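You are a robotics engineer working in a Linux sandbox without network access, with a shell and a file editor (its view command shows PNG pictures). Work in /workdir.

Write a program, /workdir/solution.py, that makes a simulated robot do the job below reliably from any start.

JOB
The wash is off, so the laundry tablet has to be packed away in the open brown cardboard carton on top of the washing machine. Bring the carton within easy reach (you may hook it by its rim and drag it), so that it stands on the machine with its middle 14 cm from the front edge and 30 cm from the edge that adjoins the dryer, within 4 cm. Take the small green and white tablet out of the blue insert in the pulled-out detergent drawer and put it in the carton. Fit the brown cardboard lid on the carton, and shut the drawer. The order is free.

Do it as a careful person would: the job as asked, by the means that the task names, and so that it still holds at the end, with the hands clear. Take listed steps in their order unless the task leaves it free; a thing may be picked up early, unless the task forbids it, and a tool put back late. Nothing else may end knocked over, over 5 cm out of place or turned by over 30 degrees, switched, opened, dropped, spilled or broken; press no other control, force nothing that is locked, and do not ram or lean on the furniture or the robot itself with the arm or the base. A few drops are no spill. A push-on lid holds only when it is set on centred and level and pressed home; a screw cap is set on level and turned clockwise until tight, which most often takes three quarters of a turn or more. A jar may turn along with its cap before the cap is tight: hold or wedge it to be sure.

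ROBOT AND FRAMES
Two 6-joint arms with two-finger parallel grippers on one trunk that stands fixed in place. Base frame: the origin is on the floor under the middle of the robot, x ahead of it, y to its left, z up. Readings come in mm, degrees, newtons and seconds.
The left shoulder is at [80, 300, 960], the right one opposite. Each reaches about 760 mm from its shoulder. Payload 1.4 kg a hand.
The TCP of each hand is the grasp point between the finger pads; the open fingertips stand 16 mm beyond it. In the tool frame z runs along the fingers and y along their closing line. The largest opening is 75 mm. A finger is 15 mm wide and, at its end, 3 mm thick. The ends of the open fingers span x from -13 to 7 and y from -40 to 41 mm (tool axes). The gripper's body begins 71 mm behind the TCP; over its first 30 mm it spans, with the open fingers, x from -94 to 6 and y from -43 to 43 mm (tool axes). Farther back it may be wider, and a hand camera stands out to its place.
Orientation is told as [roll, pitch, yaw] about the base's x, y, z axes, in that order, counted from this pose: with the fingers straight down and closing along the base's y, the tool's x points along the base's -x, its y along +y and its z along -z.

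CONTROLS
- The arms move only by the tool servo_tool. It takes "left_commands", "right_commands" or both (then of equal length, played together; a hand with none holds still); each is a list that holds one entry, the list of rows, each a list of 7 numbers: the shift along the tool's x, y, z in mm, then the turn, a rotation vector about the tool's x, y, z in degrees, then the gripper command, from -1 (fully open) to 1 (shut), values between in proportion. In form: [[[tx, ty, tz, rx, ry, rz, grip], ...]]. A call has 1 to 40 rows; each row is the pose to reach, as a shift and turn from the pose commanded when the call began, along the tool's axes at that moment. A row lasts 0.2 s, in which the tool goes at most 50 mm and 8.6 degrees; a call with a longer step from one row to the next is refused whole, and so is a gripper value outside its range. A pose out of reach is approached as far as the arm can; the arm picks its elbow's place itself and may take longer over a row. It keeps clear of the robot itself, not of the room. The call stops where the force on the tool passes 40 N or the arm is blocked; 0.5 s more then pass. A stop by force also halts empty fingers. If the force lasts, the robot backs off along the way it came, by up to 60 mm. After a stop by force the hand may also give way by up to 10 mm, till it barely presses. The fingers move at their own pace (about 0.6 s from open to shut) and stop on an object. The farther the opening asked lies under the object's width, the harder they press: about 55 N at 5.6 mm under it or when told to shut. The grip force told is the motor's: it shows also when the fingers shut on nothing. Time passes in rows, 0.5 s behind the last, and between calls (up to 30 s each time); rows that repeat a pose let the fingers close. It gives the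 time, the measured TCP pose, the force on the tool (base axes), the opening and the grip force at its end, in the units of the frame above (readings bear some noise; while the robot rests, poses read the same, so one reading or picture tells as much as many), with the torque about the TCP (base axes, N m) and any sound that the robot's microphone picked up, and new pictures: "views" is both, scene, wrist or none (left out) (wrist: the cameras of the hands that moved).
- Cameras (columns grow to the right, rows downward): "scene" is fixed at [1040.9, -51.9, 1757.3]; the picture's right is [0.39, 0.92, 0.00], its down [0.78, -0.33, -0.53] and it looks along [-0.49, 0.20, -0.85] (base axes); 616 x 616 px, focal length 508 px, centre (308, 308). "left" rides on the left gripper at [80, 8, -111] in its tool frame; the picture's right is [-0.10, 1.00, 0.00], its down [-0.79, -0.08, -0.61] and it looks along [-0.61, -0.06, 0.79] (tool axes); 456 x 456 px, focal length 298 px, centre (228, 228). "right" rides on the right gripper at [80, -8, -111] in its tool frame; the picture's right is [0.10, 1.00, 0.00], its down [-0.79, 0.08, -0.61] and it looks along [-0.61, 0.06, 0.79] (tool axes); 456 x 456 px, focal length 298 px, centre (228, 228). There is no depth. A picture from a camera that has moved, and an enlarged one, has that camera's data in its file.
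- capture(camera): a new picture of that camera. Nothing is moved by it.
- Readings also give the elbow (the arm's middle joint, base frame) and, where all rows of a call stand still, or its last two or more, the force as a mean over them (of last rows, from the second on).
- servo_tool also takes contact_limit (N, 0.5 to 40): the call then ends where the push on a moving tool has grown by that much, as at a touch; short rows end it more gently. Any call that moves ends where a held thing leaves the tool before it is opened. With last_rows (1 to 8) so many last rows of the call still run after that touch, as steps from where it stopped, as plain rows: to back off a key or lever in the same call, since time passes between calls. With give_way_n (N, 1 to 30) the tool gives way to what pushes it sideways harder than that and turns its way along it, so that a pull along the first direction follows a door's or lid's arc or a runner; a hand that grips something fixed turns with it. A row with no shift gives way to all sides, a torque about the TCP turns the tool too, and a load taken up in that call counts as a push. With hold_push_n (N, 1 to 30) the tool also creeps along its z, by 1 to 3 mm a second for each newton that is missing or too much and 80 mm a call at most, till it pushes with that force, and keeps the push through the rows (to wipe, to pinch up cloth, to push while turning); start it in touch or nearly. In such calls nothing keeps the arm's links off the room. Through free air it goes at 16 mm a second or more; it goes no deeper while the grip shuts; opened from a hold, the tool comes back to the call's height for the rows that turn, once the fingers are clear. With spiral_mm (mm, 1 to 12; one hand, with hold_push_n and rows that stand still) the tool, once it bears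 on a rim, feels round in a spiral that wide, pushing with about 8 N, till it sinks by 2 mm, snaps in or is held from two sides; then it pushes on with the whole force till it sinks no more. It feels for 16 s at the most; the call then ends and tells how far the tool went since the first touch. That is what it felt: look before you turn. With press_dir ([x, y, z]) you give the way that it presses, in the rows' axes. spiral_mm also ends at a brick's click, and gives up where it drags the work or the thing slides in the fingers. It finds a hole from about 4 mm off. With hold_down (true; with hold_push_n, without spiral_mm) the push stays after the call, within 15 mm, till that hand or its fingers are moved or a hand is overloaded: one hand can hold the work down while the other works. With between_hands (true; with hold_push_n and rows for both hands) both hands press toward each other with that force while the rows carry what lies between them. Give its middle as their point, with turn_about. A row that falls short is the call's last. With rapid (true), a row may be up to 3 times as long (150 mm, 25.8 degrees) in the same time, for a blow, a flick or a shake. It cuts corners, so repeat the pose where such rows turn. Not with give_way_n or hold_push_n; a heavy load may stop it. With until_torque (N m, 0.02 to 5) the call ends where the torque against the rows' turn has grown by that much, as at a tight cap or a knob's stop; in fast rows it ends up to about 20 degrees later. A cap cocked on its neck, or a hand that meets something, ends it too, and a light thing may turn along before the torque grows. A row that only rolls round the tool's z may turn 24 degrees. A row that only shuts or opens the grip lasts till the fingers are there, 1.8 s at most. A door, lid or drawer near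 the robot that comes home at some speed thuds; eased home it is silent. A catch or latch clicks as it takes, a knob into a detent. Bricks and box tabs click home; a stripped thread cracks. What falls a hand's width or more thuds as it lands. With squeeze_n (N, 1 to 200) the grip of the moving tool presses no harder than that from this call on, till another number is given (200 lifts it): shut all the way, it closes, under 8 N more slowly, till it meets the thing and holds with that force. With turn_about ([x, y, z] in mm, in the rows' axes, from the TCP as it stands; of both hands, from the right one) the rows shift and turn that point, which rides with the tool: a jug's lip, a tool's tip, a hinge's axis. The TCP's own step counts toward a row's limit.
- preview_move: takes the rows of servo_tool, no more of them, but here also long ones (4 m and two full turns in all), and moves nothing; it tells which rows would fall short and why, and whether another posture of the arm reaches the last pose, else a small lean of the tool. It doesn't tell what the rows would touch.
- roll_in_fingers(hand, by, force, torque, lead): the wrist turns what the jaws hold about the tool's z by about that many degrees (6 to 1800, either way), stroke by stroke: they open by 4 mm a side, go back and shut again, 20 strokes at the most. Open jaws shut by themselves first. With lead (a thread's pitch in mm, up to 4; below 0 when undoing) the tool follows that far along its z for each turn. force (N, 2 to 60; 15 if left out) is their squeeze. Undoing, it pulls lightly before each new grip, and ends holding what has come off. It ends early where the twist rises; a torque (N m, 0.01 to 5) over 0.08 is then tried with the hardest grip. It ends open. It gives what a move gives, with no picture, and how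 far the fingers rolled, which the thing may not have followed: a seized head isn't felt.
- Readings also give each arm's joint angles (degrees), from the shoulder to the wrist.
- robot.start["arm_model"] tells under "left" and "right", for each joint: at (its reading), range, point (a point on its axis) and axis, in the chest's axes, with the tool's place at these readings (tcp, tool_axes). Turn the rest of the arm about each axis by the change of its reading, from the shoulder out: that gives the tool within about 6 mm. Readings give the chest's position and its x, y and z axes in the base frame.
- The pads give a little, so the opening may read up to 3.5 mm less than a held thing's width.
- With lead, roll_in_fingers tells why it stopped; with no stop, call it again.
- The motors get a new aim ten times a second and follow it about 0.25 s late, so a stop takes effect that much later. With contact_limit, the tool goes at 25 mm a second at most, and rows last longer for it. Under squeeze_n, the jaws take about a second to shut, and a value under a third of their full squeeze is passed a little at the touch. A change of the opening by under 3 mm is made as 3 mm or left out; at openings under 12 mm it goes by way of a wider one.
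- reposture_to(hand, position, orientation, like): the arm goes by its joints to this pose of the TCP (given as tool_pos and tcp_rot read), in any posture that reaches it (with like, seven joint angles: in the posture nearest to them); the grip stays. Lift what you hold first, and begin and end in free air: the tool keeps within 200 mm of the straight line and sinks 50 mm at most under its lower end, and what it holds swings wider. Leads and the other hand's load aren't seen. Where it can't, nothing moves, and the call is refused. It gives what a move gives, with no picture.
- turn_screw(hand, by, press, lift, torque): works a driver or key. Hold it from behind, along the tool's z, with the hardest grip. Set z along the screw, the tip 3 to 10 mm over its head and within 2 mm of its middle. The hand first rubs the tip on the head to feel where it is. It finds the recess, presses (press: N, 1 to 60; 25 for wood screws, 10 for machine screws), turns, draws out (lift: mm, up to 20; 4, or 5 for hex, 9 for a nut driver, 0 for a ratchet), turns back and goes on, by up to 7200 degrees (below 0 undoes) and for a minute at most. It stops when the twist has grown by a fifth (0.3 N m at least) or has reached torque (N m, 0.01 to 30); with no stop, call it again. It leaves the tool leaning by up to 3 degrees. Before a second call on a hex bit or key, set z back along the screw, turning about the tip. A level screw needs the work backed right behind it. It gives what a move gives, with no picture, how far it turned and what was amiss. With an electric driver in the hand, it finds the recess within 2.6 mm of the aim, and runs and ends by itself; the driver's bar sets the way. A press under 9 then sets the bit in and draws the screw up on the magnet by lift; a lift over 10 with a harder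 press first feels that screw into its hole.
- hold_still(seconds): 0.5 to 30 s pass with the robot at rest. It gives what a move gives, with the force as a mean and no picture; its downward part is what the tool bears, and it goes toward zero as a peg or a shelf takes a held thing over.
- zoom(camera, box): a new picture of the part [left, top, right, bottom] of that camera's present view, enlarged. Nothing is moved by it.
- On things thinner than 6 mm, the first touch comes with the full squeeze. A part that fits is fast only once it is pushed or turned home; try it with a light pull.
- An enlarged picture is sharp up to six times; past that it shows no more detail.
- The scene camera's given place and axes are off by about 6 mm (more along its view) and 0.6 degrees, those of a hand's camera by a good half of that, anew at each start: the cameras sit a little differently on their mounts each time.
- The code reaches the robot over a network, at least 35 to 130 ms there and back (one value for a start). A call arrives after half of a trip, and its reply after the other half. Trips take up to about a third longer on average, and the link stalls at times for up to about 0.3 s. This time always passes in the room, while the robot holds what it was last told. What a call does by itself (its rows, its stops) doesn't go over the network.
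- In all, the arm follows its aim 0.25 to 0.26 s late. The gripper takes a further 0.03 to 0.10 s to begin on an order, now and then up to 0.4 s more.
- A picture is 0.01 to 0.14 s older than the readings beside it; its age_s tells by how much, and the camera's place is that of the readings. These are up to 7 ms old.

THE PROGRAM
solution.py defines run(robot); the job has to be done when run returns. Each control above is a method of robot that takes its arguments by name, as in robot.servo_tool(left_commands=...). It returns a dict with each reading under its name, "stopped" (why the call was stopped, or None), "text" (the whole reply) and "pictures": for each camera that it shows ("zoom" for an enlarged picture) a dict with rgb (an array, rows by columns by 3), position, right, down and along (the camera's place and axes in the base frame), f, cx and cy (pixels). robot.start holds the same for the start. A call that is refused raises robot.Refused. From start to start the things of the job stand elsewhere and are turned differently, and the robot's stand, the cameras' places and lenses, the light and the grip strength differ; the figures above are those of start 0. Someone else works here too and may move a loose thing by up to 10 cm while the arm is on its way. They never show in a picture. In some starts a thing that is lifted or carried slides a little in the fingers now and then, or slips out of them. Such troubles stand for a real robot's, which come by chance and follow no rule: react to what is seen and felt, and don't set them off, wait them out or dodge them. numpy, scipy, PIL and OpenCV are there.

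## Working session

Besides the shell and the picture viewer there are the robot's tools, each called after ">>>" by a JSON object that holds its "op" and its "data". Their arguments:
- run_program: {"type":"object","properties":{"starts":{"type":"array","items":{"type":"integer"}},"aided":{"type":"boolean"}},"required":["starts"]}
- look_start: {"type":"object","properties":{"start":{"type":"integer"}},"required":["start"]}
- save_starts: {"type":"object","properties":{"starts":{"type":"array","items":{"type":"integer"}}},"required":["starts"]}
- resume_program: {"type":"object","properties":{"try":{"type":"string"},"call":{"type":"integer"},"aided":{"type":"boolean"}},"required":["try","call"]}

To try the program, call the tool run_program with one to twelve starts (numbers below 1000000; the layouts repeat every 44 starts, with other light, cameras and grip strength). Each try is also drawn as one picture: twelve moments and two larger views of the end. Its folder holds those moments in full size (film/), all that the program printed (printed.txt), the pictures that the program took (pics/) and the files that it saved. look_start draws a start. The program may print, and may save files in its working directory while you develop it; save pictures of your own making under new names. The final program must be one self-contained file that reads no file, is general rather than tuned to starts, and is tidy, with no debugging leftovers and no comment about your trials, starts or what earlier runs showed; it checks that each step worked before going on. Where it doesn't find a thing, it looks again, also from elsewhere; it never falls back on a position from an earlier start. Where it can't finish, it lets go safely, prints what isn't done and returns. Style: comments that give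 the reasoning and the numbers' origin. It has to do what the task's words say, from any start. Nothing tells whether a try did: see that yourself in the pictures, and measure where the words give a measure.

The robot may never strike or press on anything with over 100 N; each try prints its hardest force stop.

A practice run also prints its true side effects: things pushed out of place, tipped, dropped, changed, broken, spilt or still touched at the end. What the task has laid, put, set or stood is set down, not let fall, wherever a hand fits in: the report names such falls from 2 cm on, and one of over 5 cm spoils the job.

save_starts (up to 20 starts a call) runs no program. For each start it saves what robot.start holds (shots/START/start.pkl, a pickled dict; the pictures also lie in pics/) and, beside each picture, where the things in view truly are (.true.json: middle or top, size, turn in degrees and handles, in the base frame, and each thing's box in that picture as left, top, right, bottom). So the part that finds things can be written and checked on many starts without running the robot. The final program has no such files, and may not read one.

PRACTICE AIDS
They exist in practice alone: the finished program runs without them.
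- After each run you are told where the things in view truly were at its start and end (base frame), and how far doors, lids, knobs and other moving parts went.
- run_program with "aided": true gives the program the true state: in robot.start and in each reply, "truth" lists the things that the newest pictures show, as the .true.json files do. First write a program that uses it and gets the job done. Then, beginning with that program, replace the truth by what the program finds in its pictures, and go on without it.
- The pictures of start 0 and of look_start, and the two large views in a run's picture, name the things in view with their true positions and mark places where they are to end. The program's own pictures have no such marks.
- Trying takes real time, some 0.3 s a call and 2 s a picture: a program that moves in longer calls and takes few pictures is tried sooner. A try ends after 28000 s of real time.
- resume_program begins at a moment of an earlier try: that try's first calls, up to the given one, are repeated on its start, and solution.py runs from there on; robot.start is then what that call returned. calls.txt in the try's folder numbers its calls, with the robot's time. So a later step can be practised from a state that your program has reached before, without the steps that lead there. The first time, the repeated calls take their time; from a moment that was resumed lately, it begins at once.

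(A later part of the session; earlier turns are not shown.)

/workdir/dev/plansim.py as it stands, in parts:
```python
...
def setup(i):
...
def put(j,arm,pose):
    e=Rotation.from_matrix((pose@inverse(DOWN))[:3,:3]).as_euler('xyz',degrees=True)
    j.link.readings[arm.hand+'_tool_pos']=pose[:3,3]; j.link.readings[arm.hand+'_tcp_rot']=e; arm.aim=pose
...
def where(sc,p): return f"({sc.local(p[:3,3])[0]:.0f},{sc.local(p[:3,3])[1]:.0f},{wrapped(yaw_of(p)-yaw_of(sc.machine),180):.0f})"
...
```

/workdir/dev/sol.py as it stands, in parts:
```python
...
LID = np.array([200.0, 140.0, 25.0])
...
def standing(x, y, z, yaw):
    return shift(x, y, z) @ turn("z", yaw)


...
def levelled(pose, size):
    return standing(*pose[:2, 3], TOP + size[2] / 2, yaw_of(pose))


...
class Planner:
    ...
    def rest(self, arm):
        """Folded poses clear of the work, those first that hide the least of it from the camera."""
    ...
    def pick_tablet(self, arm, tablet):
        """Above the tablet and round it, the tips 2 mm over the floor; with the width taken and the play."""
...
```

View /workdir/runs/071_start542/film.png

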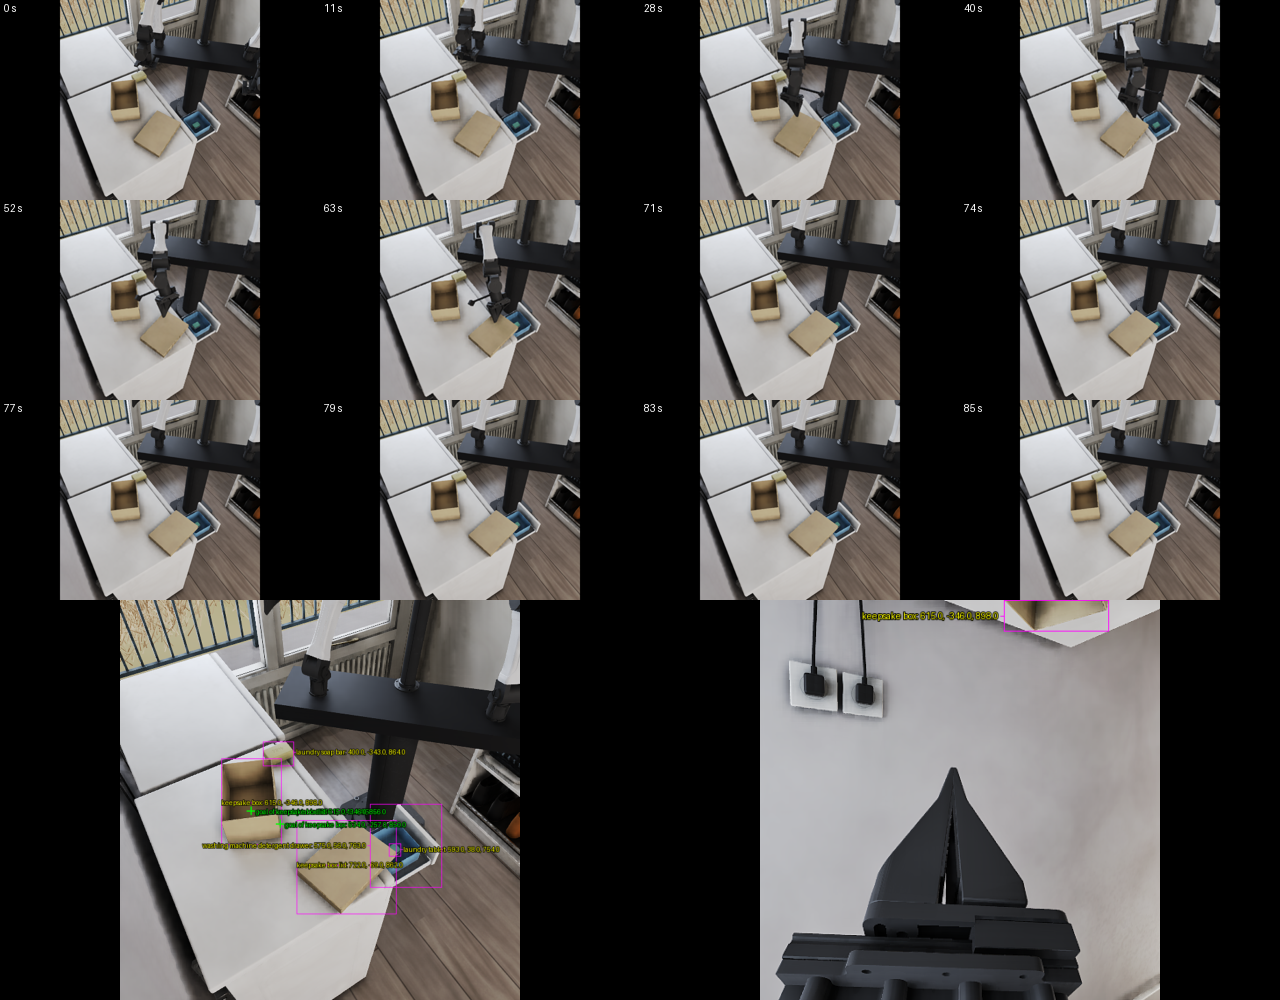

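```bash
cd /workdir/src; sed -n 1,172p 70_job.py; cat ../dev/ul.py; grep "^14 " /tmp/var_base/p0.txt
```

```text
# ---------------------------------------------------------------- the job

CARD_SQUEEZE, LID_SQUEEZE, TABLET_SQUEEZE = 15.0, 22.0, 20.0    # N; gentle, yet well over the weights
LID_SAGGED = LID[2] - 4                     # an opening under this tells that the lid has turned in the grip
SLIDE_PUSH, HOME_PUSH = 8.0, 12.0           # N; of a fingertip on the lid
DRAWER_PUSH = 34.0                          # N; a catch takes 25 at the most, the joints' friction 8
MOST_STEPS, MOST_SETBACKS, MOST_SHOVES = 40, 14, 6         # the job needs about 8 steps when all goes well
BREAKDOWNS = ArithmeticError, ValueError, IndexError, cv2.error     # of a fit on a picture that makes no sense


def within_reach(plan, what):
    if not np.isfinite(plan.cost):
        raise Setback(f"neither hand can reach {what}")
    return plan


class Job:
    """Looks, picks the step that is due, does it, and looks again, till nothing is left."""

    def __init__(self, robot):
        self.link = Link(robot)
        self.arms = {hand: Arm(self.link, hand) for hand in HANDS}
        self.scene = Scene(self.link, self.arms)
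        self.planner = Planner(self.scene, self.arms)
        self.rests, self.stance = {}, 0
        self.ready = self.pressed = False
        self.slide_push, self.shoves, self.last_side = SLIDE_PUSH, 0, np.zeros(3)
        self.errand = None                  # while something is carried: how to put it back

    # -- deciding

    def next_step(self):
        """The step that is due, with its arguments; None when the job is done."""
        scene = self.scene
        if not scene.packed:
            return (self.seek_tablet,) if scene.tablet is None else self.packing_step()
        if scene.drawer_out:
            return self.shut_drawer, within_reach(self.planner.push_drawer(), "the drawer")
        return self.closing_step() if scene.covered else self.covering_step()

    def as_far_as_can(self, action, way, plan_for):
        """A step for the whole way, else for its first part; the rest follows with a new grip."""
        for end in () if way is None else (len(way), 8, 6, 4):
            plan = plan_for(way[:end])
            if np.isfinite(plan.cost):
                return action, plan, way[:end]
        return None

    def carton_step(self, way):
        return self.as_far_as_can(self.drag_carton, way, self.planner.drag)

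    def lid_step(self, way):
        return self.as_far_as_can(self.slide_lid, way, self.planner.slide)

    def packing_step(self):
        scene, planner = self.scene, self.planner
        # A lid far out is fetched first, since the carton at its goal may bar the way to it.
        if min(norm(scene.lid[:2, 3] - arm_base(hand)[:2]) for hand in HANDS) > 620:
            step = self.lid_step(planner.clearing_way())
            if step:
                return step
        better, worse = sorted((planner.pick_tablet(arm, scene.tablet) for arm in self.arms.values()),
                               key=lambda pick: pick[0].cost)
        within_reach(better[0], "the tablet")
        # A hand that is far more cramped at the tablet than the other one is the last resort.
        step = None if worse[0].cost < better[0].cost + 25 else self.tablet_step([better])
        if not step and worse[0].cost < np.inf:
            step = self.tablet_step([better, worse])
        step = step or self.lid_step(planner.clearing_way())
        if not step:
            raise Setback("no way is found to bring tablet and carton together")
        return step

    def tablet_step(self, picks):
        scene, planner = self.scene, self.planner
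        puts = [planner.put_tablet(plan.arm, scene.carton, width + 16).cost for plan, width, _ in picks]
        direct = (self.pack_tablet, *picks[np.argmin(puts)]) if min(puts) < np.inf else None
        if min(puts) < ROOMY:
            return direct
        # Where the hand would be cramped in the carton, that is first brought nearer.
        return (self.carton_step(planner.packing_way([(plan.arm, width + 16) for plan, width, _ in picks]))
                or direct or self.relay_step(*picks[0]))

    def relay_step(self, plan, width, play):
        """Where one hand reaches the tablet and only the other the carton, it is passed by way of the top."""
        scene, planner = self.scene, self.planner
        other = next(arm for arm in self.arms.values() if arm is not plan.arm)
        relay = planner.relay_tablet(plan, width + 16, other)
        if relay is None or norm(relay[-1, :3, 3] - scene.tablet[:3, 3]) < 40:
            return None
        if planner.put_tablet(other, scene.carton, TABLET[0] + 16).cost < np.inf:
            return self.pack_tablet, plan, width, play, relay
        return self.carton_step(planner.packing_way([(other, TABLET[0] + 16)], relay))

    def covering_step(self):
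        scene, planner = self.scene, self.planner

        def carton_way(to, lid):
            return scene.way(scene.carton, to, CARTON, (lid, LID))

        def lid_way(to, carton):
            return scene.way(scene.lid, to, LID, (carton, CARTON))

        for pick, grasp, out, lid, carton in itertools.islice(planner.lid_plans(), 150):
            if planner.lay_lid(pick.arm, grasp, out, scene.carton if carton is None else carton) is None:
                continue
            if lid is None and carton is None:
                return self.put_lid_on, pick, grasp, out
            # Where both have to move, one goes first, past the other, which must then have a way too.
            step = None
            if lid is not None and (carton is None or carton_way(carton, lid) is not None):
                step = self.lid_step(lid_way(lid, scene.carton))
            if not step and carton is not None and (lid is None or lid_way(lid, carton) is not None):
                step = self.carton_step(carton_way(carton, scene.lid))
            if not step and lid is not None and lid_way(lid, scene.carton) is None:
                step = self.carton_step(planner.yielding_way(lid))
            if step:
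                return step
        raise Setback("no way is found to put the lid on")

    def closing_step(self):
        scene, planner = self.scene, self.planner
        if not scene.seated:
            return self.seating_step()
        if not self.pressed:
            return self.press_lid, within_reach(planner.slide((scene.carton @ SEAT)[None]), "the lid")
        off = scene.off_goal(scene.carton)
        # Once it has been moved shut, the carton is left alone wherever it is surely good enough.
        if off < (GOOD_ENOUGH if self.shoves else NEAR_GOAL):
            return None
        self.shoves += 1
        seat = scene.carton @ SEAT
        goal = planner.on_machine(*GOAL[:, None], seat[2, 3], yaw_of(seat))[0]
        step = self.lid_step(scene.way(seat, goal, LID, None)) if self.shoves <= MOST_SHOVES else None
        if step is None and off > GOOD_ENOUGH:
            raise Setback("no way is found to bring the shut carton to its place")
        return step

    def seating_step(self):
        scene = self.scene
        offset = (inverse(scene.carton) @ scene.lid)[:3, 3]
        # Lying level on the rim, the lid has to go in from where it overhangs.
        sides = scene.low_sides() or [np.sign(offset[i]) * np.eye(3)[i] for i in (0, 1)]
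        options = [(self.planner.nudge(scene.carton, scene.lid, side, max(side @ offset, 0) + 10), side)
                   for side in sides]
        # Two low sides take turns, since one may jam the other.
        plan, side = min(options, key=lambda option: option[0].cost + 100 * (option[1] @ self.last_side > 0))
        self.last_side = side
        step = (self.nudge_lid, plan, side) if plan.cost < np.inf else self.lid_step(self.planner.seating_way(sides))
        if not step:
            raise Setback("neither hand can reach the lid's low side")
        return step

    # -- between the steps

    def stand_back(self):
        """Folds the empty arms away, out of the camera's sight; another stance gives it another view."""
        if self.errand:
            self.end_errand(done=False)
        for arm in self.arms.values():
            if arm.hand not in self.rests:
                self.rests[arm.hand] = self.planner.rest(arm)
            rest = self.rests[arm.hand][3 * self.stance % len(self.rests[arm.hand])]
            if norm(step_between(arm.aim, rest)) > 1:
                arm.travel(rest, self.scene.blocks(arm))

    def get_bearings(self):
        """The hands start low over the things; they rise by the shoulder alone before they swing."""
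        scene = self.scene
        for arm in self.arms.values():
            scene.hand_view(arm)
            joints = arm_joints(arm.hand, arm.aim)
"a scene from the pictures of an unaided run"
from rl import *
import json
from PIL import Image
def upic(run,name):
    p=f'/workdir/runs/{run}/pics/{name}'; d=json.load(open(p+'.json')); d['rgb']=np.array(Image.open(p+'.png').convert('RGB')); return d
def uscene(run):
    class L:
        queue=[]
        def call(s,name,**k): return {'pictures':{'scene' if name=='capture' else 'zoom':upic(run,s.queue.pop(0))}}
    l=L(); sc=Scene(l,{}); l.queue=['009_scene']; sc.locate(); return sc,l
14 5s carton(256,287,-23) lid(22,231,-64) M[593.  38.] | slide 11 (-20,170,-64) r c18 dip52 q[33, -13, 107] | pick w40+20 r c20 dip52 q[25, 9, -11] put r c10 dip58 q[40, -16, 72] | drawer DK 136 l c3 dip10 q[-41, -28, 5] v0.98 | drag 11 (190,229,-38) r c2 dip51 q[32, 15, -19] | LID l c16 dip12 q[-45, -11, -88] off 14 G[ 97. -55.] LK 171 145 fit1 N1/6/0/inf
```

```bash
cd /workdir/src; sed -n 98,298p 60_plan.py
```

```text
class Planner:
    """Searches hand poses and places for the things.  It moves nothing."""

    def __init__(self, scene, arms):
        self.scene, self.arms = scene, list(arms.values())
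        self.wall_grasps, self.lid_grasps = wall_grasps(), lid_grasps()

    def on_machine(self, x, y, height, yaw):
        """Upright poses at places in the machine's frame; the yaw counts in the base frame."""
        x, y = np.broadcast_arrays(x, y)
        return standing(*placed(self.scene.machine, np.stack([x, y, 0 * x + height], -1)).T, yaw)

    def rest(self, arm):
        """Folded poses clear of the work, those first that hide the least of it from the camera."""
        scene = self.scene
        swing, shoulder, elbow = combinations(np.arange(-100, 101, 20.0), (-50, -30, -15), (80, 105, 130))
        joints = np.stack([swing, shoulder, elbow, 0 * swing + 70, 0 * swing, 0 * swing], -1)
        x, y, z = combinations(np.linspace(LEFT - 40, RIGHT - 40, 9), np.linspace(-40, BACK - 20, 9), (TOP - 40, RIM))
        work = placed(scene.machine, np.stack([x, y, z], -1))
        centres, radii = arm_balls(arm.hand, joints, WIDEST)
        # The other arm needs the room over the top and along its edges, and that where its forearm crosses.
        rooms = [block((LEFT - 80, -40, TOP - 40), (RIGHT, BACK - 100, RIM + 150), scene.machine),
                 block((150, -250, TOP), (600, 250, RIM + 200))]
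        apart = (distance_to(rooms, centres) - radii).min(-1)
        cost = (200 * scene.hidden(centres, radii, work) + np.abs(swing) / 25 + np.maximum(80 - apart, 0) / 8
                + tight(arm.clearance(joints, scene.blocks(arm), WIDEST) - 25, 30) + tight(joint_slack(joints), 30))
        return arm_frames(arm.hand, joints[cheapest_few(cost)])[3]

    # -- sliding and dragging

    def slide(self, way):
        """A shut fingertip on the lid, which is to go a way: its poses from pressing to lifting."""
        scene = self.scene
        x, y = combinations(np.linspace(-1, 1, 5) * (LID[0] / 2 - 22), np.linspace(-1, 1, 5) * (LID[1] / 2 - 20))
        borne = np.array([scene.footing(way[[0, len(way) // 2, -1]], LID, load).min() for load in zip(x, y)])
        spots, cost = np.stack([x, y, 0 * x + LID[2] / 2], -1), np.hypot(x, y) / 12 + tight(borne - 15, 25)
        if scene.covered and len(way) > 1:
            # Friction alone hardly moves the shut carton, so the tip had best hang over its trailing edge.
            back = (inverse(way[-1]) @ way[0])[:3, 3] * [1, 1, 0]
            rays = placed(turn("z", np.arange(-30, 31, 10)), [back / norm(back)])[:, 0]
            reach = np.abs(rays / (LID / 2 + 13))
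            square = np.abs(back / norm(back))[np.argmax(reach, -1)]
            spots = np.vstack([spots, rays / reach.max(-1)[:, None] + [0, 0, LID[2] / 2 - 5]])
            cost = np.append(cost + 100, np.abs(np.arange(-30, 31, 10)) / 4 + tight(square - 0.6, 0.4))
        spot, aside, dip, roll = combinations(cheapest_few(cost), (-25, 0, 25), (78, 65, 52, 40, 31, 24), (0, 90, -90))
        spots = np.swapaxes(placed(way, spots[spot]), 0, 1)
        cost = cost[spot] + ((78 - dip) / 14) ** 2 + np.abs(aside) / 25 + np.abs(roll) / 45
        if len(way) > 1 and not scene.covered:
            # A fingertip grips well when it stands steep or lies on its side, less in between, not on its back.
            cost += np.where((roll == 0) & (dip < 60), np.inf, 8 * (dip == 40))
        plans = []
        for arm in self.arms:
            heading = bearing(arm.hand, spots[:, len(way) // 2]) + aside
            touch = tip_at(spots, pointing(heading, dip, roll)[:, None])
            paths = np.concatenate([shift(z=40) @ touch[:, :1], touch, shift(z=30) @ touch[:, -1:]], 1)
            bent = tip_at(spots[:, 0], pointing(heading, dip - 6, roll))        # the wrist gives as it presses
            above = hand_room(bent, [(way[0], LID)], 0, FINGER_ENDS)
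            blocks = scene.blocks(arm, lid=False, carton=not scene.covered)
            plans.append(cheapest(arm, paths, cost + tight(above - 3, 10)
                                  + arm.rate(paths, blocks, 0, 12, skip=FINGER_ENDS)))
        return best_of(plans)

    def drag(self, way):
        """A pinch of the carton's wall that takes it a way: its poses from above it to above it."""
        grasps, cost = self.wall_grasps
        held = way @ grasps[:, None]
        paths = np.concatenate([backed(held[:, :1], 40, 35), held, backed(held[:, -1:], 40, 35)], 1)
        return best_of(cheapest(arm, paths, cost + arm.rate(paths, self.scene.blocks(arm, carton=False), WALL_GAP, 12))
                       for arm in self.arms)

    # -- the tablet

    def peek(self, point):
        """A pose from which a hand's camera looks down on a point, as steeply as the arm allows."""
        plans = []
        for arm in self.arms:
            back, aside, height, dip, roll = combinations(np.arange(0, 201, 40), (-60, 0, 60), (170, 230, 290),
                                                          np.arange(30, 121, 15), (0, 60, -60, 100, -100))
            frame = moved(point) @ turn("z", bearing(arm.hand, point))
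            tools = frame @ shift(-back, aside, height) @ pointing(0, dip, roll) @ moved(-HAND_CAMERA[:3, 3])
            low = placed(inverse(tools @ HAND_CAMERA), [point])[:, 0, 1] > 0        # where the fingers are in the way
            cost = (40 * np.hypot(back, aside) / height + tight(27 - off_axis(tools, point), 12)
                    + height / 100 + 20 * low)
            tools, cost = tools[np.isfinite(cost), None], cost[np.isfinite(cost)]
            plans.append(cheapest(arm, tools, cost + arm.rate(tools, self.scene.blocks(arm), WIDEST, 25)))
        return best_of(plans)

    def pick_tablet(self, arm, tablet):
        """Above the tablet and round it, the tips 2 mm over the floor; with the width taken and the play."""
        scene = self.scene
        way, skew, dip, lean = combinations((0, 90, 180, 270), (-24, -12, 0, 12, 24),
                                            np.arange(40, 115, 6), (-12, 0, 12))
        size = np.abs(turn("z", -yaw_of(tablet)) @ tablet)[:3, :3] @ TABLET         # as it lies
        floor = tablet[2, 3] - size[2] / 2
        grasps = tip_at([*tablet[:2, 3], floor + 9], pointing(yaw_of(tablet) + way + skew, dip) @ turn("x", lean), 7)
        paths = np.stack([backed(grasps, 30, 35), backed(grasps, 12, 14), grasps], 1)
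        cost = (skew / 12) ** 2 + (lean / 6) ** 2 + ((dip - 90) / 20) ** 2
        # The floor that the tablet lies on is meant to be neared, so the blocks end below it.
        blocks = [(pose @ shift(z=-12) if abs(pose[2, 3] + size[2] / 2 - floor) < 4 else pose, size)
                  for pose, size in scene.blocks(arm)]
        options = []
        for across, play in itertools.product((0, 1), (26, 20, 15)):
            chosen = way % 180 == 90 * (1 - across)
            rating = arm.rate(paths[chosen], blocks, size[across] + play, 2) + (26 - play) ** 2 / 20
            options.append((cheapest(arm, paths[chosen], cost[chosen] + rating), size[across], play))
        return min(options, key=lambda option: option[0].cost)

    def put_tablet(self, arm, carton, gap, margin=0.0):
        """From above the rim down to the carton's floor.  Far out the hand has to come in flatter."""
        walls = hollow(carton, CARTON, CARD)[:4]
        x, y, aside, dip, roll = combinations(np.linspace(-60, 60, 7), np.linspace(-26, 26, 5), np.linspace(-30, 30, 5),
                                              (46, 52, 58, 65, 74, 84), np.linspace(-90, 90, 9))
        spots = placed(carton, np.stack([x, y, 0 * x + CARD + 18 - CARTON[2] / 2], -1))
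        frames = moved(spots) @ turn("z", bearing(arm.hand, spots) + aside)
        ends = frames @ pointing(0, dip, roll) @ shift(z=7 - TIP)
        cost = arm.rate(ends[:, None], [], gap, 0, margin) + np.hypot(x, y) / 30 + np.abs(roll) / 45
        able = np.isfinite(cost)
        cost[able] += tight(hand_room(ends[able], walls, gap) - 8 - margin, 15)
        i, back, flatter = combinations(cheapest_few(cost, 40), (0, 25, 50), (0, 12, 24, 36))
        up = np.linspace(1, 0, 5)[:, None]
        paths = np.swapaxes(frames[i] @ shift(-back * up, 0, 114 * up) @ pointing(0, dip[i] - flatter * up, roll[i])
                            @ shift(z=7 - TIP), 0, 1)
        cost = (cost[i] / 2 + flatter / 14 + tight(hand_room(paths, walls, gap).min(-1) - 8 - margin, 15)
                + arm.rate(paths, self.scene.blocks(arm, carton=False), gap, 10, margin, FINGER_ENDS))
        return cheapest(arm, paths, cost)

    def relay_tablet(self, pick, gap, other):
        """From above down to a free place on the machine's top where the other hand can take it."""
        scene, arm = self.scene, pick.arm
        x, y, yaw = combinations(np.arange(LEFT + 45, RIGHT - 40, 25), np.arange(SHOULDER + 45, 400, 25),
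                                 np.arange(0, 360, 20))
        places = self.on_machine(x, y, TOP + TABLET[2] / 2, yaw)
        things = [(scene.carton, CARTON), (scene.lid, LID)] + [scene.soap] * (scene.soap is not None)
        cost = (tight(distance_to(things, places[:, :3, 3]) - 45, 40)
                + tight(640 - norm(places[:, :2, 3] - arm_base(other.hand)[:2]), 250))
        places, cost = places[np.isfinite(cost)], cost[np.isfinite(cost)]
        paths = shift(z=np.array([55, 25, 3])) @ (places @ inverse(scene.tablet) @ pick.poses[-1])[:, None]
        cost += arm.rate(paths, scene.blocks(arm), gap, 10, skip=FINGERS)
        for i in cheapest_few(cost, 30):
            if self.pick_tablet(other, places[i])[0].cost < 25:
                return paths[i]
        return None

    def packing_way(self, pickers, relay=None):
        """A way for the carton to a place near its goal where the tablet can be set down in it."""
        scene = self.scene
        stage = scene.local(scene.stage)
        x, y, twist = combinations(stage[0] + np.arange(-224, 161, 32), stage[1] + np.arange(-64, 241, 32),
                                   (0, -30, 30, -60, 60))
        places = self.on_machine(x, y, TOP + CARTON[2] / 2, yaw_of(scene.carton) + twist)
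        reach = np.min([norm(places[:, :2, 3] - arm_base(arm.hand)[:2]) for arm, _ in pickers], 0)
        cost = (np.minimum(scene.off_stage(places), 60) / 6 + scene.off_stage(places) / 60 + np.abs(twist) / 15
                + norm(places[:, :2, 3] - scene.carton[:2, 3]) / 60 + tight(640 - reach, 90)
                + tight(scene.footing(places, CARTON) - 40, 20)
                + tight(footprint_gap(places, CARTON, scene.lid, LID) - 15, 15))
        if relay is not None:
            cost += tight(footprint_gap(places, CARTON, relay[-1], 0 * TABLET) - 55, 20)
        for i in cheapest_few(cost, 200):
            way = scene.way(scene.carton, places[i], CARTON, (scene.lid, LID))
            puts = (self.put_tablet(arm, places[i], gap, 3).cost < ROOMY + 4 for arm, gap in pickers)
            if way is not None and any(puts) and np.isfinite(self.drag(way[:6]).cost):
                return way
        return None

    def clearing_way(self):
        """A way for the lid to the machine's front left, where it leaves the carton room."""
        scene = self.scene
        x, y = combinations(np.arange(-60, 41, 20.0), np.arange(170, 300, 20.0))
        places = self.on_machine(x, y, TOP + LID[2] / 2, yaw_of(scene.lid))
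        cost = x / 4 + y / 8 + tight(scene.footing(places, LID) - 35, 20)
        for i in cheapest_few(cost):
            if norm(places[i, :2, 3] - scene.lid[:2, 3]) < 30:
                break
            way = scene.way(scene.lid, places[i], LID, (scene.carton, CARTON))
            if way is not None and np.isfinite(self.slide(way[:6]).cost):
                return way
        return None

    # -- the drawer

    def push_drawer(self):
        """A shut fingertip on the panel, beside or over the handle: before it, on it, and home."""
        scene = self.scene
        spot, aside, dip, roll = combinations(range(3), range(-70, 71, 10), range(0, 71, 10), range(-90, 91, 30))
        x, z = np.array([(-64, 790), (0, 801), (64, 790)])[spot].T
        axes = pointing(90 + aside, dip, roll)
        home = scene.machine @ tip_at(np.stack([x, 0 * x + PANEL_FACE + DRAWER_TRAVEL, z], -1), axes)
        back = np.array([scene.drawer_out + 30, scene.drawer_out, scene.drawer_out / 2, 0])
        paths = moved(-back[:, None] * scene.machine[:3, 1]) @ home[:, None]
        # A push across the fingers bends the soft wrist, so they should point along the runners.
        cost = 40 * (1 - axes[:, 1, 2]) + np.abs(x) / 40
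        cost += (roll / 35) ** 2            # from above the hand its camera sees the whole panel
        cost += tight(hand_room(home, scene.drawer_blocks(0)[1:], 0) - 3, 8)
        cost += tight(hand_room(home, [scene.body], 0, FINGER_ENDS) - 6, 15)
        paths, cost = paths[np.isfinite(cost)], cost[np.isfinite(cost)]
        ratings = [arm.rate(paths, scene.blocks(arm, drawer=False), 0, 6, skip=FINGER_ENDS) for arm in self.arms]
        return best_of(cheapest(arm, paths, cost + rating) for arm, rating in zip(self.arms, ratings))

    # -- the lid
```

```bash
cd /workdir/dev; cat > e1.py <<'E'
from plansim import *
np.set_printoptions(precision=1,suppress=True,linewidth=150)
j=setup(14); sc=j.scene; pl=j.planner
for a in j.arms.values(): put(j,a,pl.rest(a)[0])
def costs(): return [round(float(pl.pick_tablet(a,sc.tablet)[0].cost),1) for a in j.arms.values()]
print(where(sc,sc.lid),costs())
sc.lid=levelled(standing(722,-69,862,150),LID); print(where(sc,sc.lid),costs())
sc.lid=None; print('no lid',costs())
E
OMP_NUM_THREADS=1 python3 e1.py; ls ../runs/071_start542/pics/*.png | xargs -n1 basename | tr '\n' ' ' | cut -c1-900
```

```text
(22,231,-64) [9.0, 19.6]
(-16,167,-75) [9.0, 19.6]
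no lid [9.0, 19.6]
000_left.png 000_right.png 000_scene.png 001_left.png 003_right.png 005_scene.png 009_scene.png 010_scene.png 011_zoom.png 012_zoom.png 013_zoom.png 017_zoom.png 019_right.png 026_zoom.png 027_zoom.png 029_zoom.png 034_scene.png 035_zoom.png 036_zoom.png 037_zoom.png 041_zoom.png 043_right.png 048_zoom.png 049_zoom.png 051_zoom.png 053_zoom.png 059_scene.png 060_zoom.png 061_zoom.png 062_zoom.png 063_scene.png 064_zoom.png 065_zoom.png 066_zoom.png 067_scene.png 068_zoom.png 069_zoom.png 070_zoom.png 071_scene.png 072_zoom.png 073_zoom.png 074_zoom.png 075_scene.png 076_zoom.png 077_zoom.png 078_zoom.png 079_scene.png 080_zoom.png 081_zoom.png 082_zoom.png 083_scene.png 084_zoom.png 085_zoom.png 086_zoom.png 087_scene.png 088_zoom.png 089_zoom.png 090_zoom.png 091_scene.png 092_zoom.png 093_zoom.png 094_zoom.png 095_scene.png 096_zoom.png 097_zoom.png 098_zoom.png 099_scene.png 100_zoom.
```

```bash
cd /workdir/dev; grep -n "def survey" -A24 ../src/50_scene.py; grep -n "def check_drawer" -A125 ../src/50_scene.py; sed -n 172,182p ../src/70_job.py
```

```text
134:    def survey(self):
135-        """Finds the things in the whole picture and measures them in enlarged ones."""
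136-        self.wide_view()
137-        self.sight_soap()
138-        # What held before is tried first, since a shut carton may pass for an open one.
139-        attempts = (self.find_covered, self.find_apart) if self.covered else (self.find_apart, self.find_covered)
140-        if not any(attempt() for attempt in attempts):
141-            raise Unseen("the carton and the lid aren't both to be seen")
142-
143-    def find_apart(self):
144-        """Measures carton and lid where each stands on the machine; tells whether they do."""
145-        rough_carton, rough_lid = self.sight_boxes()
146-        if rough_carton is None or rough_lid is None:
147-            return False
148-        carton = self.measure_standing(rough_carton, CARTON, [(rough_lid, LID)])
149-        lid = self.measure_standing(rough_lid, LID, [(rough_carton, CARTON)])
150-        if carton is None or lid is None:
151-            return False
152-        self.carton, self.lid = carton, lid
153-        return True
154-
155-    def measure_standing(self, guess, size, others):
156-        poses = (self.measure(guess, size, spread, others) for spread in STANDING_SPREADS)
157-        return next((levelled(pose, size) for pose in poses if pose is not None), None)
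158-
360:    def check_drawer(self):
361-        """A drawer whose blue insert still shows isn't shut."""
362-        y = np.arange(-INSERT_HALF, FRONT, 5.0)
363-        spots = placed(self.machine, np.stack([0 * y, y, 0 * y + INSERT_RIM], -1))
364-        blue = sample(cv2.GaussianBlur(self.overview.blue, (0, 0), 1.5), self.overview.pixels(spots)) > 0.09
365-        if blue.sum() > 2:
366-            self.drawer_out = max(self.drawer_out, DRAWER_TRAVEL - INSERT_HALF - y[blue].min())
367-
368-    def note_tablet(self, seen):
369-        if seen is not None:
370-            self.tablet, self.packed = seen, self.in_carton(seen[:3, 3])
371-
372-    # -- places
373-
374-    def local(self, points):
375-        return placed(inverse(self.machine), np.reshape(points, (-1, 3))).reshape(np.shape(points))
376-
377-    def inset(self, points):
378-        """How far points lie within the machine's flat top, seen from above."""
379-        x, y = np.moveaxis(self.local(points)[..., :2], -1, 0)
380-        return np.min([x - LEFT, RIGHT - x, y - SHOULDER, BACK - y], 0)
381-
382-    def on_top(self, point):
383-        return self.inset(point) > 0
384-
385-    def on_lid(self, point):
386-        return self.lid is not None and distance_to([(self.lid, LID)], point[None])[0] < 3
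387-
388-    def in_carton(self, point):
389-        return distance_to([(self.carton, CARTON)], point[None])[0] < 0
390-
391-    def in_drawer(self, point):
392-        x, y, _ = self.local(point)
393-        return abs(x) < PANEL_HALF and PANEL_FACE < y < FRONT
394-
395-    def footing(self, poses, size, load=(0.0, 0.0)):
396-        """How far an upright box may be out of place before a load on it tips it off the top.
397-
398-        The load must lie within the part of the outline that the top bears.  That part shrinks at
399-        a stroke when a side slips over an edge, so it is tried on smaller tops too.
400-        """
401-        run = np.linspace(-0.5, 0.5, 25)
402-        ring = np.array([p for t in run for p in ((t, -0.5, 0), (t, 0.5, 0), (-0.5, t, 0), (0.5, t, 0))]) * size
403-        ways = np.radians(np.arange(0, 360, 7.5))
404-        reach = np.float32((ring[:, :2] - load) @ np.array([np.cos(ways), np.sin(ways)]))
405-        inset = self.inset(placed(poses, ring))[..., None]
406-        return np.min([less + np.maximum(np.where(inset > less, reach, -100).max(-2).min(-1), 0)
407-                       for less in (0, 8, 16, 24)], 0)
408-
409-    def way(self, start, end, size, other):
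410-        """Poses that take a box over the top past another and the small things, straight or in a bow."""
411-        loose = self.tablet is not None and not self.packed and self.tablet[2, 3] < TOP + TABLET[2]
412-        tablet = (self.tablet, TABLET) if loose and self.on_top(self.tablet[:3, 3]) else None
413-        run = np.linspace(0, 1, 11)
414-        step = end[:3, 3] - start[:3, 3]
415-        aside = np.cross([0, 0, 1], step) / max(norm(step), 1)
416-        yaws = yaw_of(start) + run * wrapped(yaw_of(end) - yaw_of(start))
417-        for bow in (0, 35, -35, 70, -70, 120, -120):
418-            spots = start[:3, 3] + np.outer(run, step) + np.outer(4 * bow * run * (1 - run), aside)
419-            poses = standing(*spots.T, yaws)
420-            margins = [WALL - 10 - self.local(placed(poses, corners(size)))[..., 1].max(-1)]
421-            margins += [footprint_gap(poses, size, *box) - spare
422-                        for box, spare in ((other, 10), (self.soap, 18), (tablet, 35)) if box is not None]
423-            if all((margin >= min(0, margin[0] - 2)).all() for margin in margins):
424-                footing = self.footing(poses, size)
425-                if footing.min() >= min(30, footing[0] - 2, footing[-1] - 2):
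426-                    return poses
427-        return None
428-
429-    def off_goal(self, poses):
430-        return norm(self.local(poses[..., :3, 3])[..., :2] - GOAL)
431-
432-    @property
433-    def stage(self):
434-        """Where the open carton is to stand.  Fitting the lid pushes it on by about 14 mm, and a
435-        shut carton is far easier pushed than pulled, so this is short of the goal."""
436-        goal = placed(self.machine, [[*GOAL, TOP]])[0]
437-        toward = min((arm_base(hand) - goal for hand in HANDS), key=norm) * [1, 1, 0]
438-        return goal + 14 * toward / norm(toward)
439-
440-    def off_stage(self, poses):
441-        return norm(poses[..., :2, 3] - self.stage[:2])
442-
443-    def beyond_goal(self, poses):
444-        """How far a thing would have to be pulled toward the robot."""
445-        goal = placed(self.machine, [[*GOAL, TOP]])[0]
446-        return (poses[..., :3, 3] - goal) @ (goal - self.stage) / norm(goal - self.stage)
447-
448-    @property
449-    def body(self):
450-        return block((LEFT, FRONT, 0), (RIGHT, BACK, TOP), self.machine)
451-
452-    def drawer_blocks(self, out):
453-        """The drawer's panel first, then its handle, tray and insert."""
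454-        frame = self.machine @ shift(y=DRAWER_TRAVEL - out)
455-        parts = [block((-PANEL_HALF, PANEL_FACE, 740), (PANEL_HALF, PANEL_FACE + 13, PANEL_TOP), frame),
456-                 block((-43, PANEL_FACE - 32, 768), (43, PANEL_FACE, 782), frame)]
457-        if out > 10:
458-            parts += [block((-80, PANEL_FACE, 720), (80, FRONT, INSERT_FLOOR - 2), frame),
459-                      *hollow(frame @ inverse(self.machine) @ self.insert, INSERT, 3)[:4]]
460-        return parts
461-
462-    def blocks(self, arm, carton=True, lid=True, drawer=True):
463-        """All that an arm has to keep clear of."""
464-        other = next(a for a in self.arms.values() if a is not arm)
465-        base, shoulder = arm_base(arm.hand), arm_base(other.hand)
466-        found = [self.body,
467-                 block((RIGHT, FRONT - 25, 0), (RIGHT + 620, BACK, TOP), self.machine),     # dryer
468-                 block((100, FRONT - 30, 0), (RIGHT, FRONT, 803), self.machine),            # dial, keys, door
469-                 # With the fingertips truly in place, the wrist may still be 20 mm from where it is read.
470-                 block((-2000, WALL - 20, 0), (2000, WALL + 500, 2500), self.machine),
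471-                 block(BEAM[0] - 12, BEAM[1] + 12),         # the robot itself keeps this far from it
472-                 block((-75, -30, 850), (-15, 30, 2000)),
473-                 block(base - [35, 35, 100], base + [35, 35, 20]),
474-                 block(shoulder - [60, 60, 100], shoulder + [80, 60, 110]),
475-                 *other.hull()]
476-        if self.soap is not None:
477-            found.append(self.soap)
478-        if drawer:
479-            found += self.drawer_blocks(self.drawer_out)
480-        if carton and self.carton is not None:
481-            found += hollow(self.carton, CARTON, CARD)
482-        if lid and self.lid is not None:
483-            found.append((self.lid, LID))
484-        return found
            joints = arm_joints(arm.hand, arm.aim)
            joints[1] = max(joints[1] - 14, -40)
            arm.glide(arm_frames(arm.hand, joints)[3], pace=25)
        if scene.locate():
            scene.carton, scene.lid = scene.sight_boxes()
            scene.sight_soap()
            self.stand_back()
            self.ready = scene.locate()
        if not self.ready:
            raise Unseen("the machine with its open drawer isn't to be seen")
```

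```bash
cd /workdir/runs/071_start542; python3 - <<'E'
import cv2,numpy as np
ims=[cv2.resize(cv2.imread(f'pics/{n}.png'),(400,400),interpolation=cv2.INTER_AREA) for n in ('013_zoom','037_zoom','062_zoom')]
cv2.imwrite('/workdir/dev/m.png',np.hstack(ims))
E
```

```text
(no output)
```

View /workdir/dev/m.png

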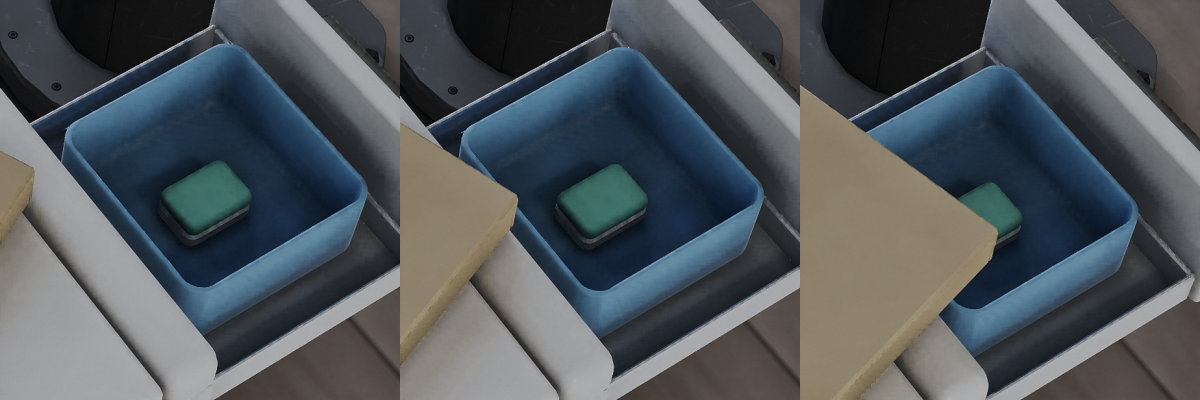

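```bash
cd /workdir/dev; sed -n 278,359p ../src/50_scene.py; grep -n "def seek_tablet" -A22 ../src/70_job.py | tail -17;  grep -n "def pack_tablet" -A48 ../src/70_job.py
```

```text
        """Someone else works here, so carton and lid are looked at again as the hand comes near, and
        once more when it has touched them, which shifts them a little."""
        if thing not in self.left_places:
            return True
        pose, size, _, near = self.shape(thing)
        if any(displacement(pose, place) < 12 for place in self.left_places[thing]):
            return True                     # found there again, so that alarm was false
        spread, most = (DRAGGED_SPREAD, 28) if touched else (FLAT_SPREAD, 12)
        now = self.measure(pose, size, spread, *(((), near) if self.covered else (near, ())))
        print("dbg still", thing, touched, self.covered, None if now is None else (round(displacement(now, pose)), step_between(pose, now).round()))
        if now is not None and displacement(now, pose) < most:
            return True
        self.left_places[thing] = [pose, pose @ turn("z", 180)]
        return False

    def carton_under(self, lid):
        """Whether the carton is still under the lid that was laid on it, which draws it along by up to 30 mm."""
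        before = self.carton
        if self.measure(before, CARTON, SLID_SPREAD, [(lid, LID)]) is None:
            with suppress(Unseen):
                self.find_carton(lid)
            print("dbg under", (self.carton - before)[:2, 3].round())
        return norm((self.carton - before)[:2, 3]) < 40

    def find_carton(self, lid=None):
        """Finds the carton anew while a hand is at work, maybe with the lid in it."""
        lid = [(self.lid if lid is None else lid, LID)]
        found = self.find_box(self.wide_view(), CARTON, hiding=lid)
        found = None if found is None else self.measure(found, CARTON, FLAT_SPREAD, lid)
        if found is None:
            raise Unseen("the carton isn't to be seen any more")
        self.carton = levelled(found, CARTON)

    def follow_lid(self, step):
        """Measures the lid after a finger has slid by that step on it; tells whether it was found."""
        if self.covered:
            return self.measure_covered([moved(share * step) @ self.carton for share in (0.7, 1, 0.3)])
        self.lid = moved(0.95 * step) @ self.lid
        now = self.measure(self.lid, LID, SLID_SPREAD, [(self.carton, CARTON)])
        if now is not None:
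            self.lid = levelled(now, LID)
        return now is not None

    def place_tablet(self, view, patch, floor):
        """What shows through the carton's mouth lies in that, wherever a fit to so little of it puts it."""
        pose, match = fit_tablet(view, patch, floor)
        mouth = view.on_level(patch.mean(0), RIM - 1)
        return self.carton if view.depth(mouth) > 0 and self.in_carton(mouth) else pose, match

    def sight_tablet(self, view, least=0.25):
        """The tablet's pose, on whatever it lies on, if a patch matches it that well."""
        green, blue = (cv2.GaussianBlur(image / (view.bright + 0.15), (0, 0), 1.5) for image in (view.green, view.blue))
        surfaces = ((TOP + LID[2], self.on_lid), (TOP, self.on_top), (INSERT_FLOOR, self.in_drawer))
        fits = [self.place_tablet(view, patch, floor) for patch in blobs(green > 0.17) for floor, holds in surfaces
                if holds(view.on_level(patch.mean(0), floor + TABLET[2]) - [0, 0, TABLET[2]])]
        if not (self.packed or any(match > least for _, match in fits)):
            # Fallen back upside down, it shows as white in the blue, where no rim or panel is in the way.
            inside = view.outline(self.insert @ shift(z=INSERT[2] / 2), (INSERT - 16) * [1, 1, 0]) & (view.cover > 1e5)
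            for pose, size in (self.drawer_blocks(self.drawer_out)[0], self.body):
                inside &= ~view.outline(pose, size + 8)
            fits = [fit_tablet(view, patch, INSERT_FLOOR) for patch in blobs(inside & (blue < 0.12))]
            fits = [(pose @ turn("x", 180), match) for pose, match in fits if match > 0.25]
        pose, match = max(fits, key=lambda fit: fit[1], default=(None, 0))
        if match <= least:
            return None
        # One that is partly hidden and hasn't moved is better known from before.
        stayed = match < WHOLE and self.tablet is not None and norm(pose[:3, 3] - self.tablet[:3, 3]) < 12
        return self.tablet if stayed else pose

    def find_tablet(self):
        """Looks all over the machine, then closely; a tablet out of sight stays where it was seen."""
        seen = self.sight_tablet(self.overview)
        if seen is not None or not self.packed:
            view = self.close_view((self.insert if seen is None else seen)[:3, 3], 100)
            closer = self.sight_tablet(view)
            seen = seen if closer is None else closer
            panel = self.drawer_blocks(self.drawer_out)[0]
            insert, support, _ = fit_box(view, self.insert, INSERT, INSERT_SPREAD, [panel], look=BLUE_EDGE)
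            if support >= SURE - 0.15:      # its round corners bear nothing out
                self.insert = standing(*insert[:2, 3], self.insert[2, 3], yaw_of(insert))
        self.note_tablet(seen)

285-        for thing, place in (("insert", insert), ("carton", scene.carton[:3, 3] - [0, 0, 30]), *behind,
286-                             ("insert", insert + 45 * scene.machine[:3, 1])):
287-            plan = self.planner.peek(place)
288-            if np.isfinite(plan.cost):
289-                plan.arm.grip(WIDEST)
290-                plan.arm.travel(plan.poses[0], scene.blocks(plan.arm))
291-                view = scene.hand_view(plan.arm)
292-                scene.hand_error(plan.arm, view, thing, place)
293-                scene.note_tablet(scene.sight_tablet(view))
294-                if scene.tablet is not None:
295-                    return
296-        raise Unseen("the tablet isn't to be seen")
297-
298-    def drag_carton(self, plan, way):
299-        arm, scene = plan.arm, self.scene
300-        with self.visit(plan, WALL_GAP, "carton", lambda tool: backed(tool, 40, 35)) as (before, on, *_):
301-            arm.reach(before, on)
384:    def pack_tablet(self, plan, width, play, relay=None):
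385-        """Takes the tablet to the carton, or by the poses of a relay to where the other hand can get it."""
386-        arm, scene = plan.arm, self.scene
387-        above, near, on = self.approach_tablet(plan, width + play)
388-        arm.reach(above)                    # a slanting way down could meet the insert's rim
389-        self.take(arm, (near, on, above), width, TABLET_SQUEEZE, lambda: scene.blocks(arm))
390-        arm.load = np.array([[0, 0, TIP - 7, 20.0]])
391-        if relay is None:
392-            entry, *down = self.hold_tablet_over_carton(arm, width + 16)
393-        else:
394-            entry, *down = relay
395-            arm.travel(entry, scene.blocks(arm), pace=28)
396-        arm.reach(entry)
397-        arm.glide(*(arm.offset(pose) for pose in down), pace=8)
398-        arm.settle(down[-1], within=4, at_worst=22)         # the tablet may meet the floor early
399-        scene.packed = relay is None and arm.holding and scene.stands_still("carton", touched=True)
400-        arm.grip(width + 14)
401-        arm.glide(*(arm.offset(pose) for pose in [*down[-2::-1], entry]), pace=12)
402-        self.end_errand()
403-
404-    def approach_tablet(self, plan, gap):
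405-        """Like approach.  The insert tells the error in height better than the small tablet in it does."""
406-        arm, scene = plan.arm, self.scene
407-        expected = scene.tablet[:3, 3]
408-        arm.grip(gap)
409-        arm.travel(plan.poses[0], scene.blocks(arm))
410-        arm.settle(plan.poses[0])
411-        view, in_insert = scene.hand_view(arm), scene.in_drawer(expected)
412-        # From a flat hand the insert's wall hides the tablet, and a part of it doesn't tell its place.
413-        whole = scene.sight_tablet(view, WHOLE) if in_insert else None
414-        hint = np.zeros(3) if whole is None else (whole[:3, 3] - expected) * [1, 1, 0]
415-        fix = scene.hand_error(arm, view, "insert" if in_insert else "tablet", expected, hint)
416-        scene.tablet = None                 # whatever comes of this, it has to be found anew
417-        whole = scene.sight_tablet(view, WHOLE)
418-        seen = whole if in_insert else scene.sight_tablet(view, 0.1)
419-        if not in_insert if seen is None else norm(seen[:2, 3] - expected[:2]) > 28:
420-            raise arm.failure("the tablet isn't where it was")
421-        print("tablet off", None if seen is None else (seen[:3, 3] - expected).round(1), whole is not None)
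422-        return moved(fix + (0 if whole is None else (whole[:3, 3] - expected) * [1, 1, 0])) @ plan.poses
423-
424-    def hold_tablet_over_carton(self, arm, gap):
425-        """Carries the tablet to where the carton now is; gives the poses from there to its floor."""
426-        scene = self.scene
427-        for _ in range(3):
428-            plan = self.planner.put_tablet(arm, scene.carton, gap)
429-            if not np.isfinite(plan.cost):
430-                break
431-            arm.travel(plan.poses[0], scene.blocks(arm), pace=28)
432-            if scene.stands_still("carton"):
```

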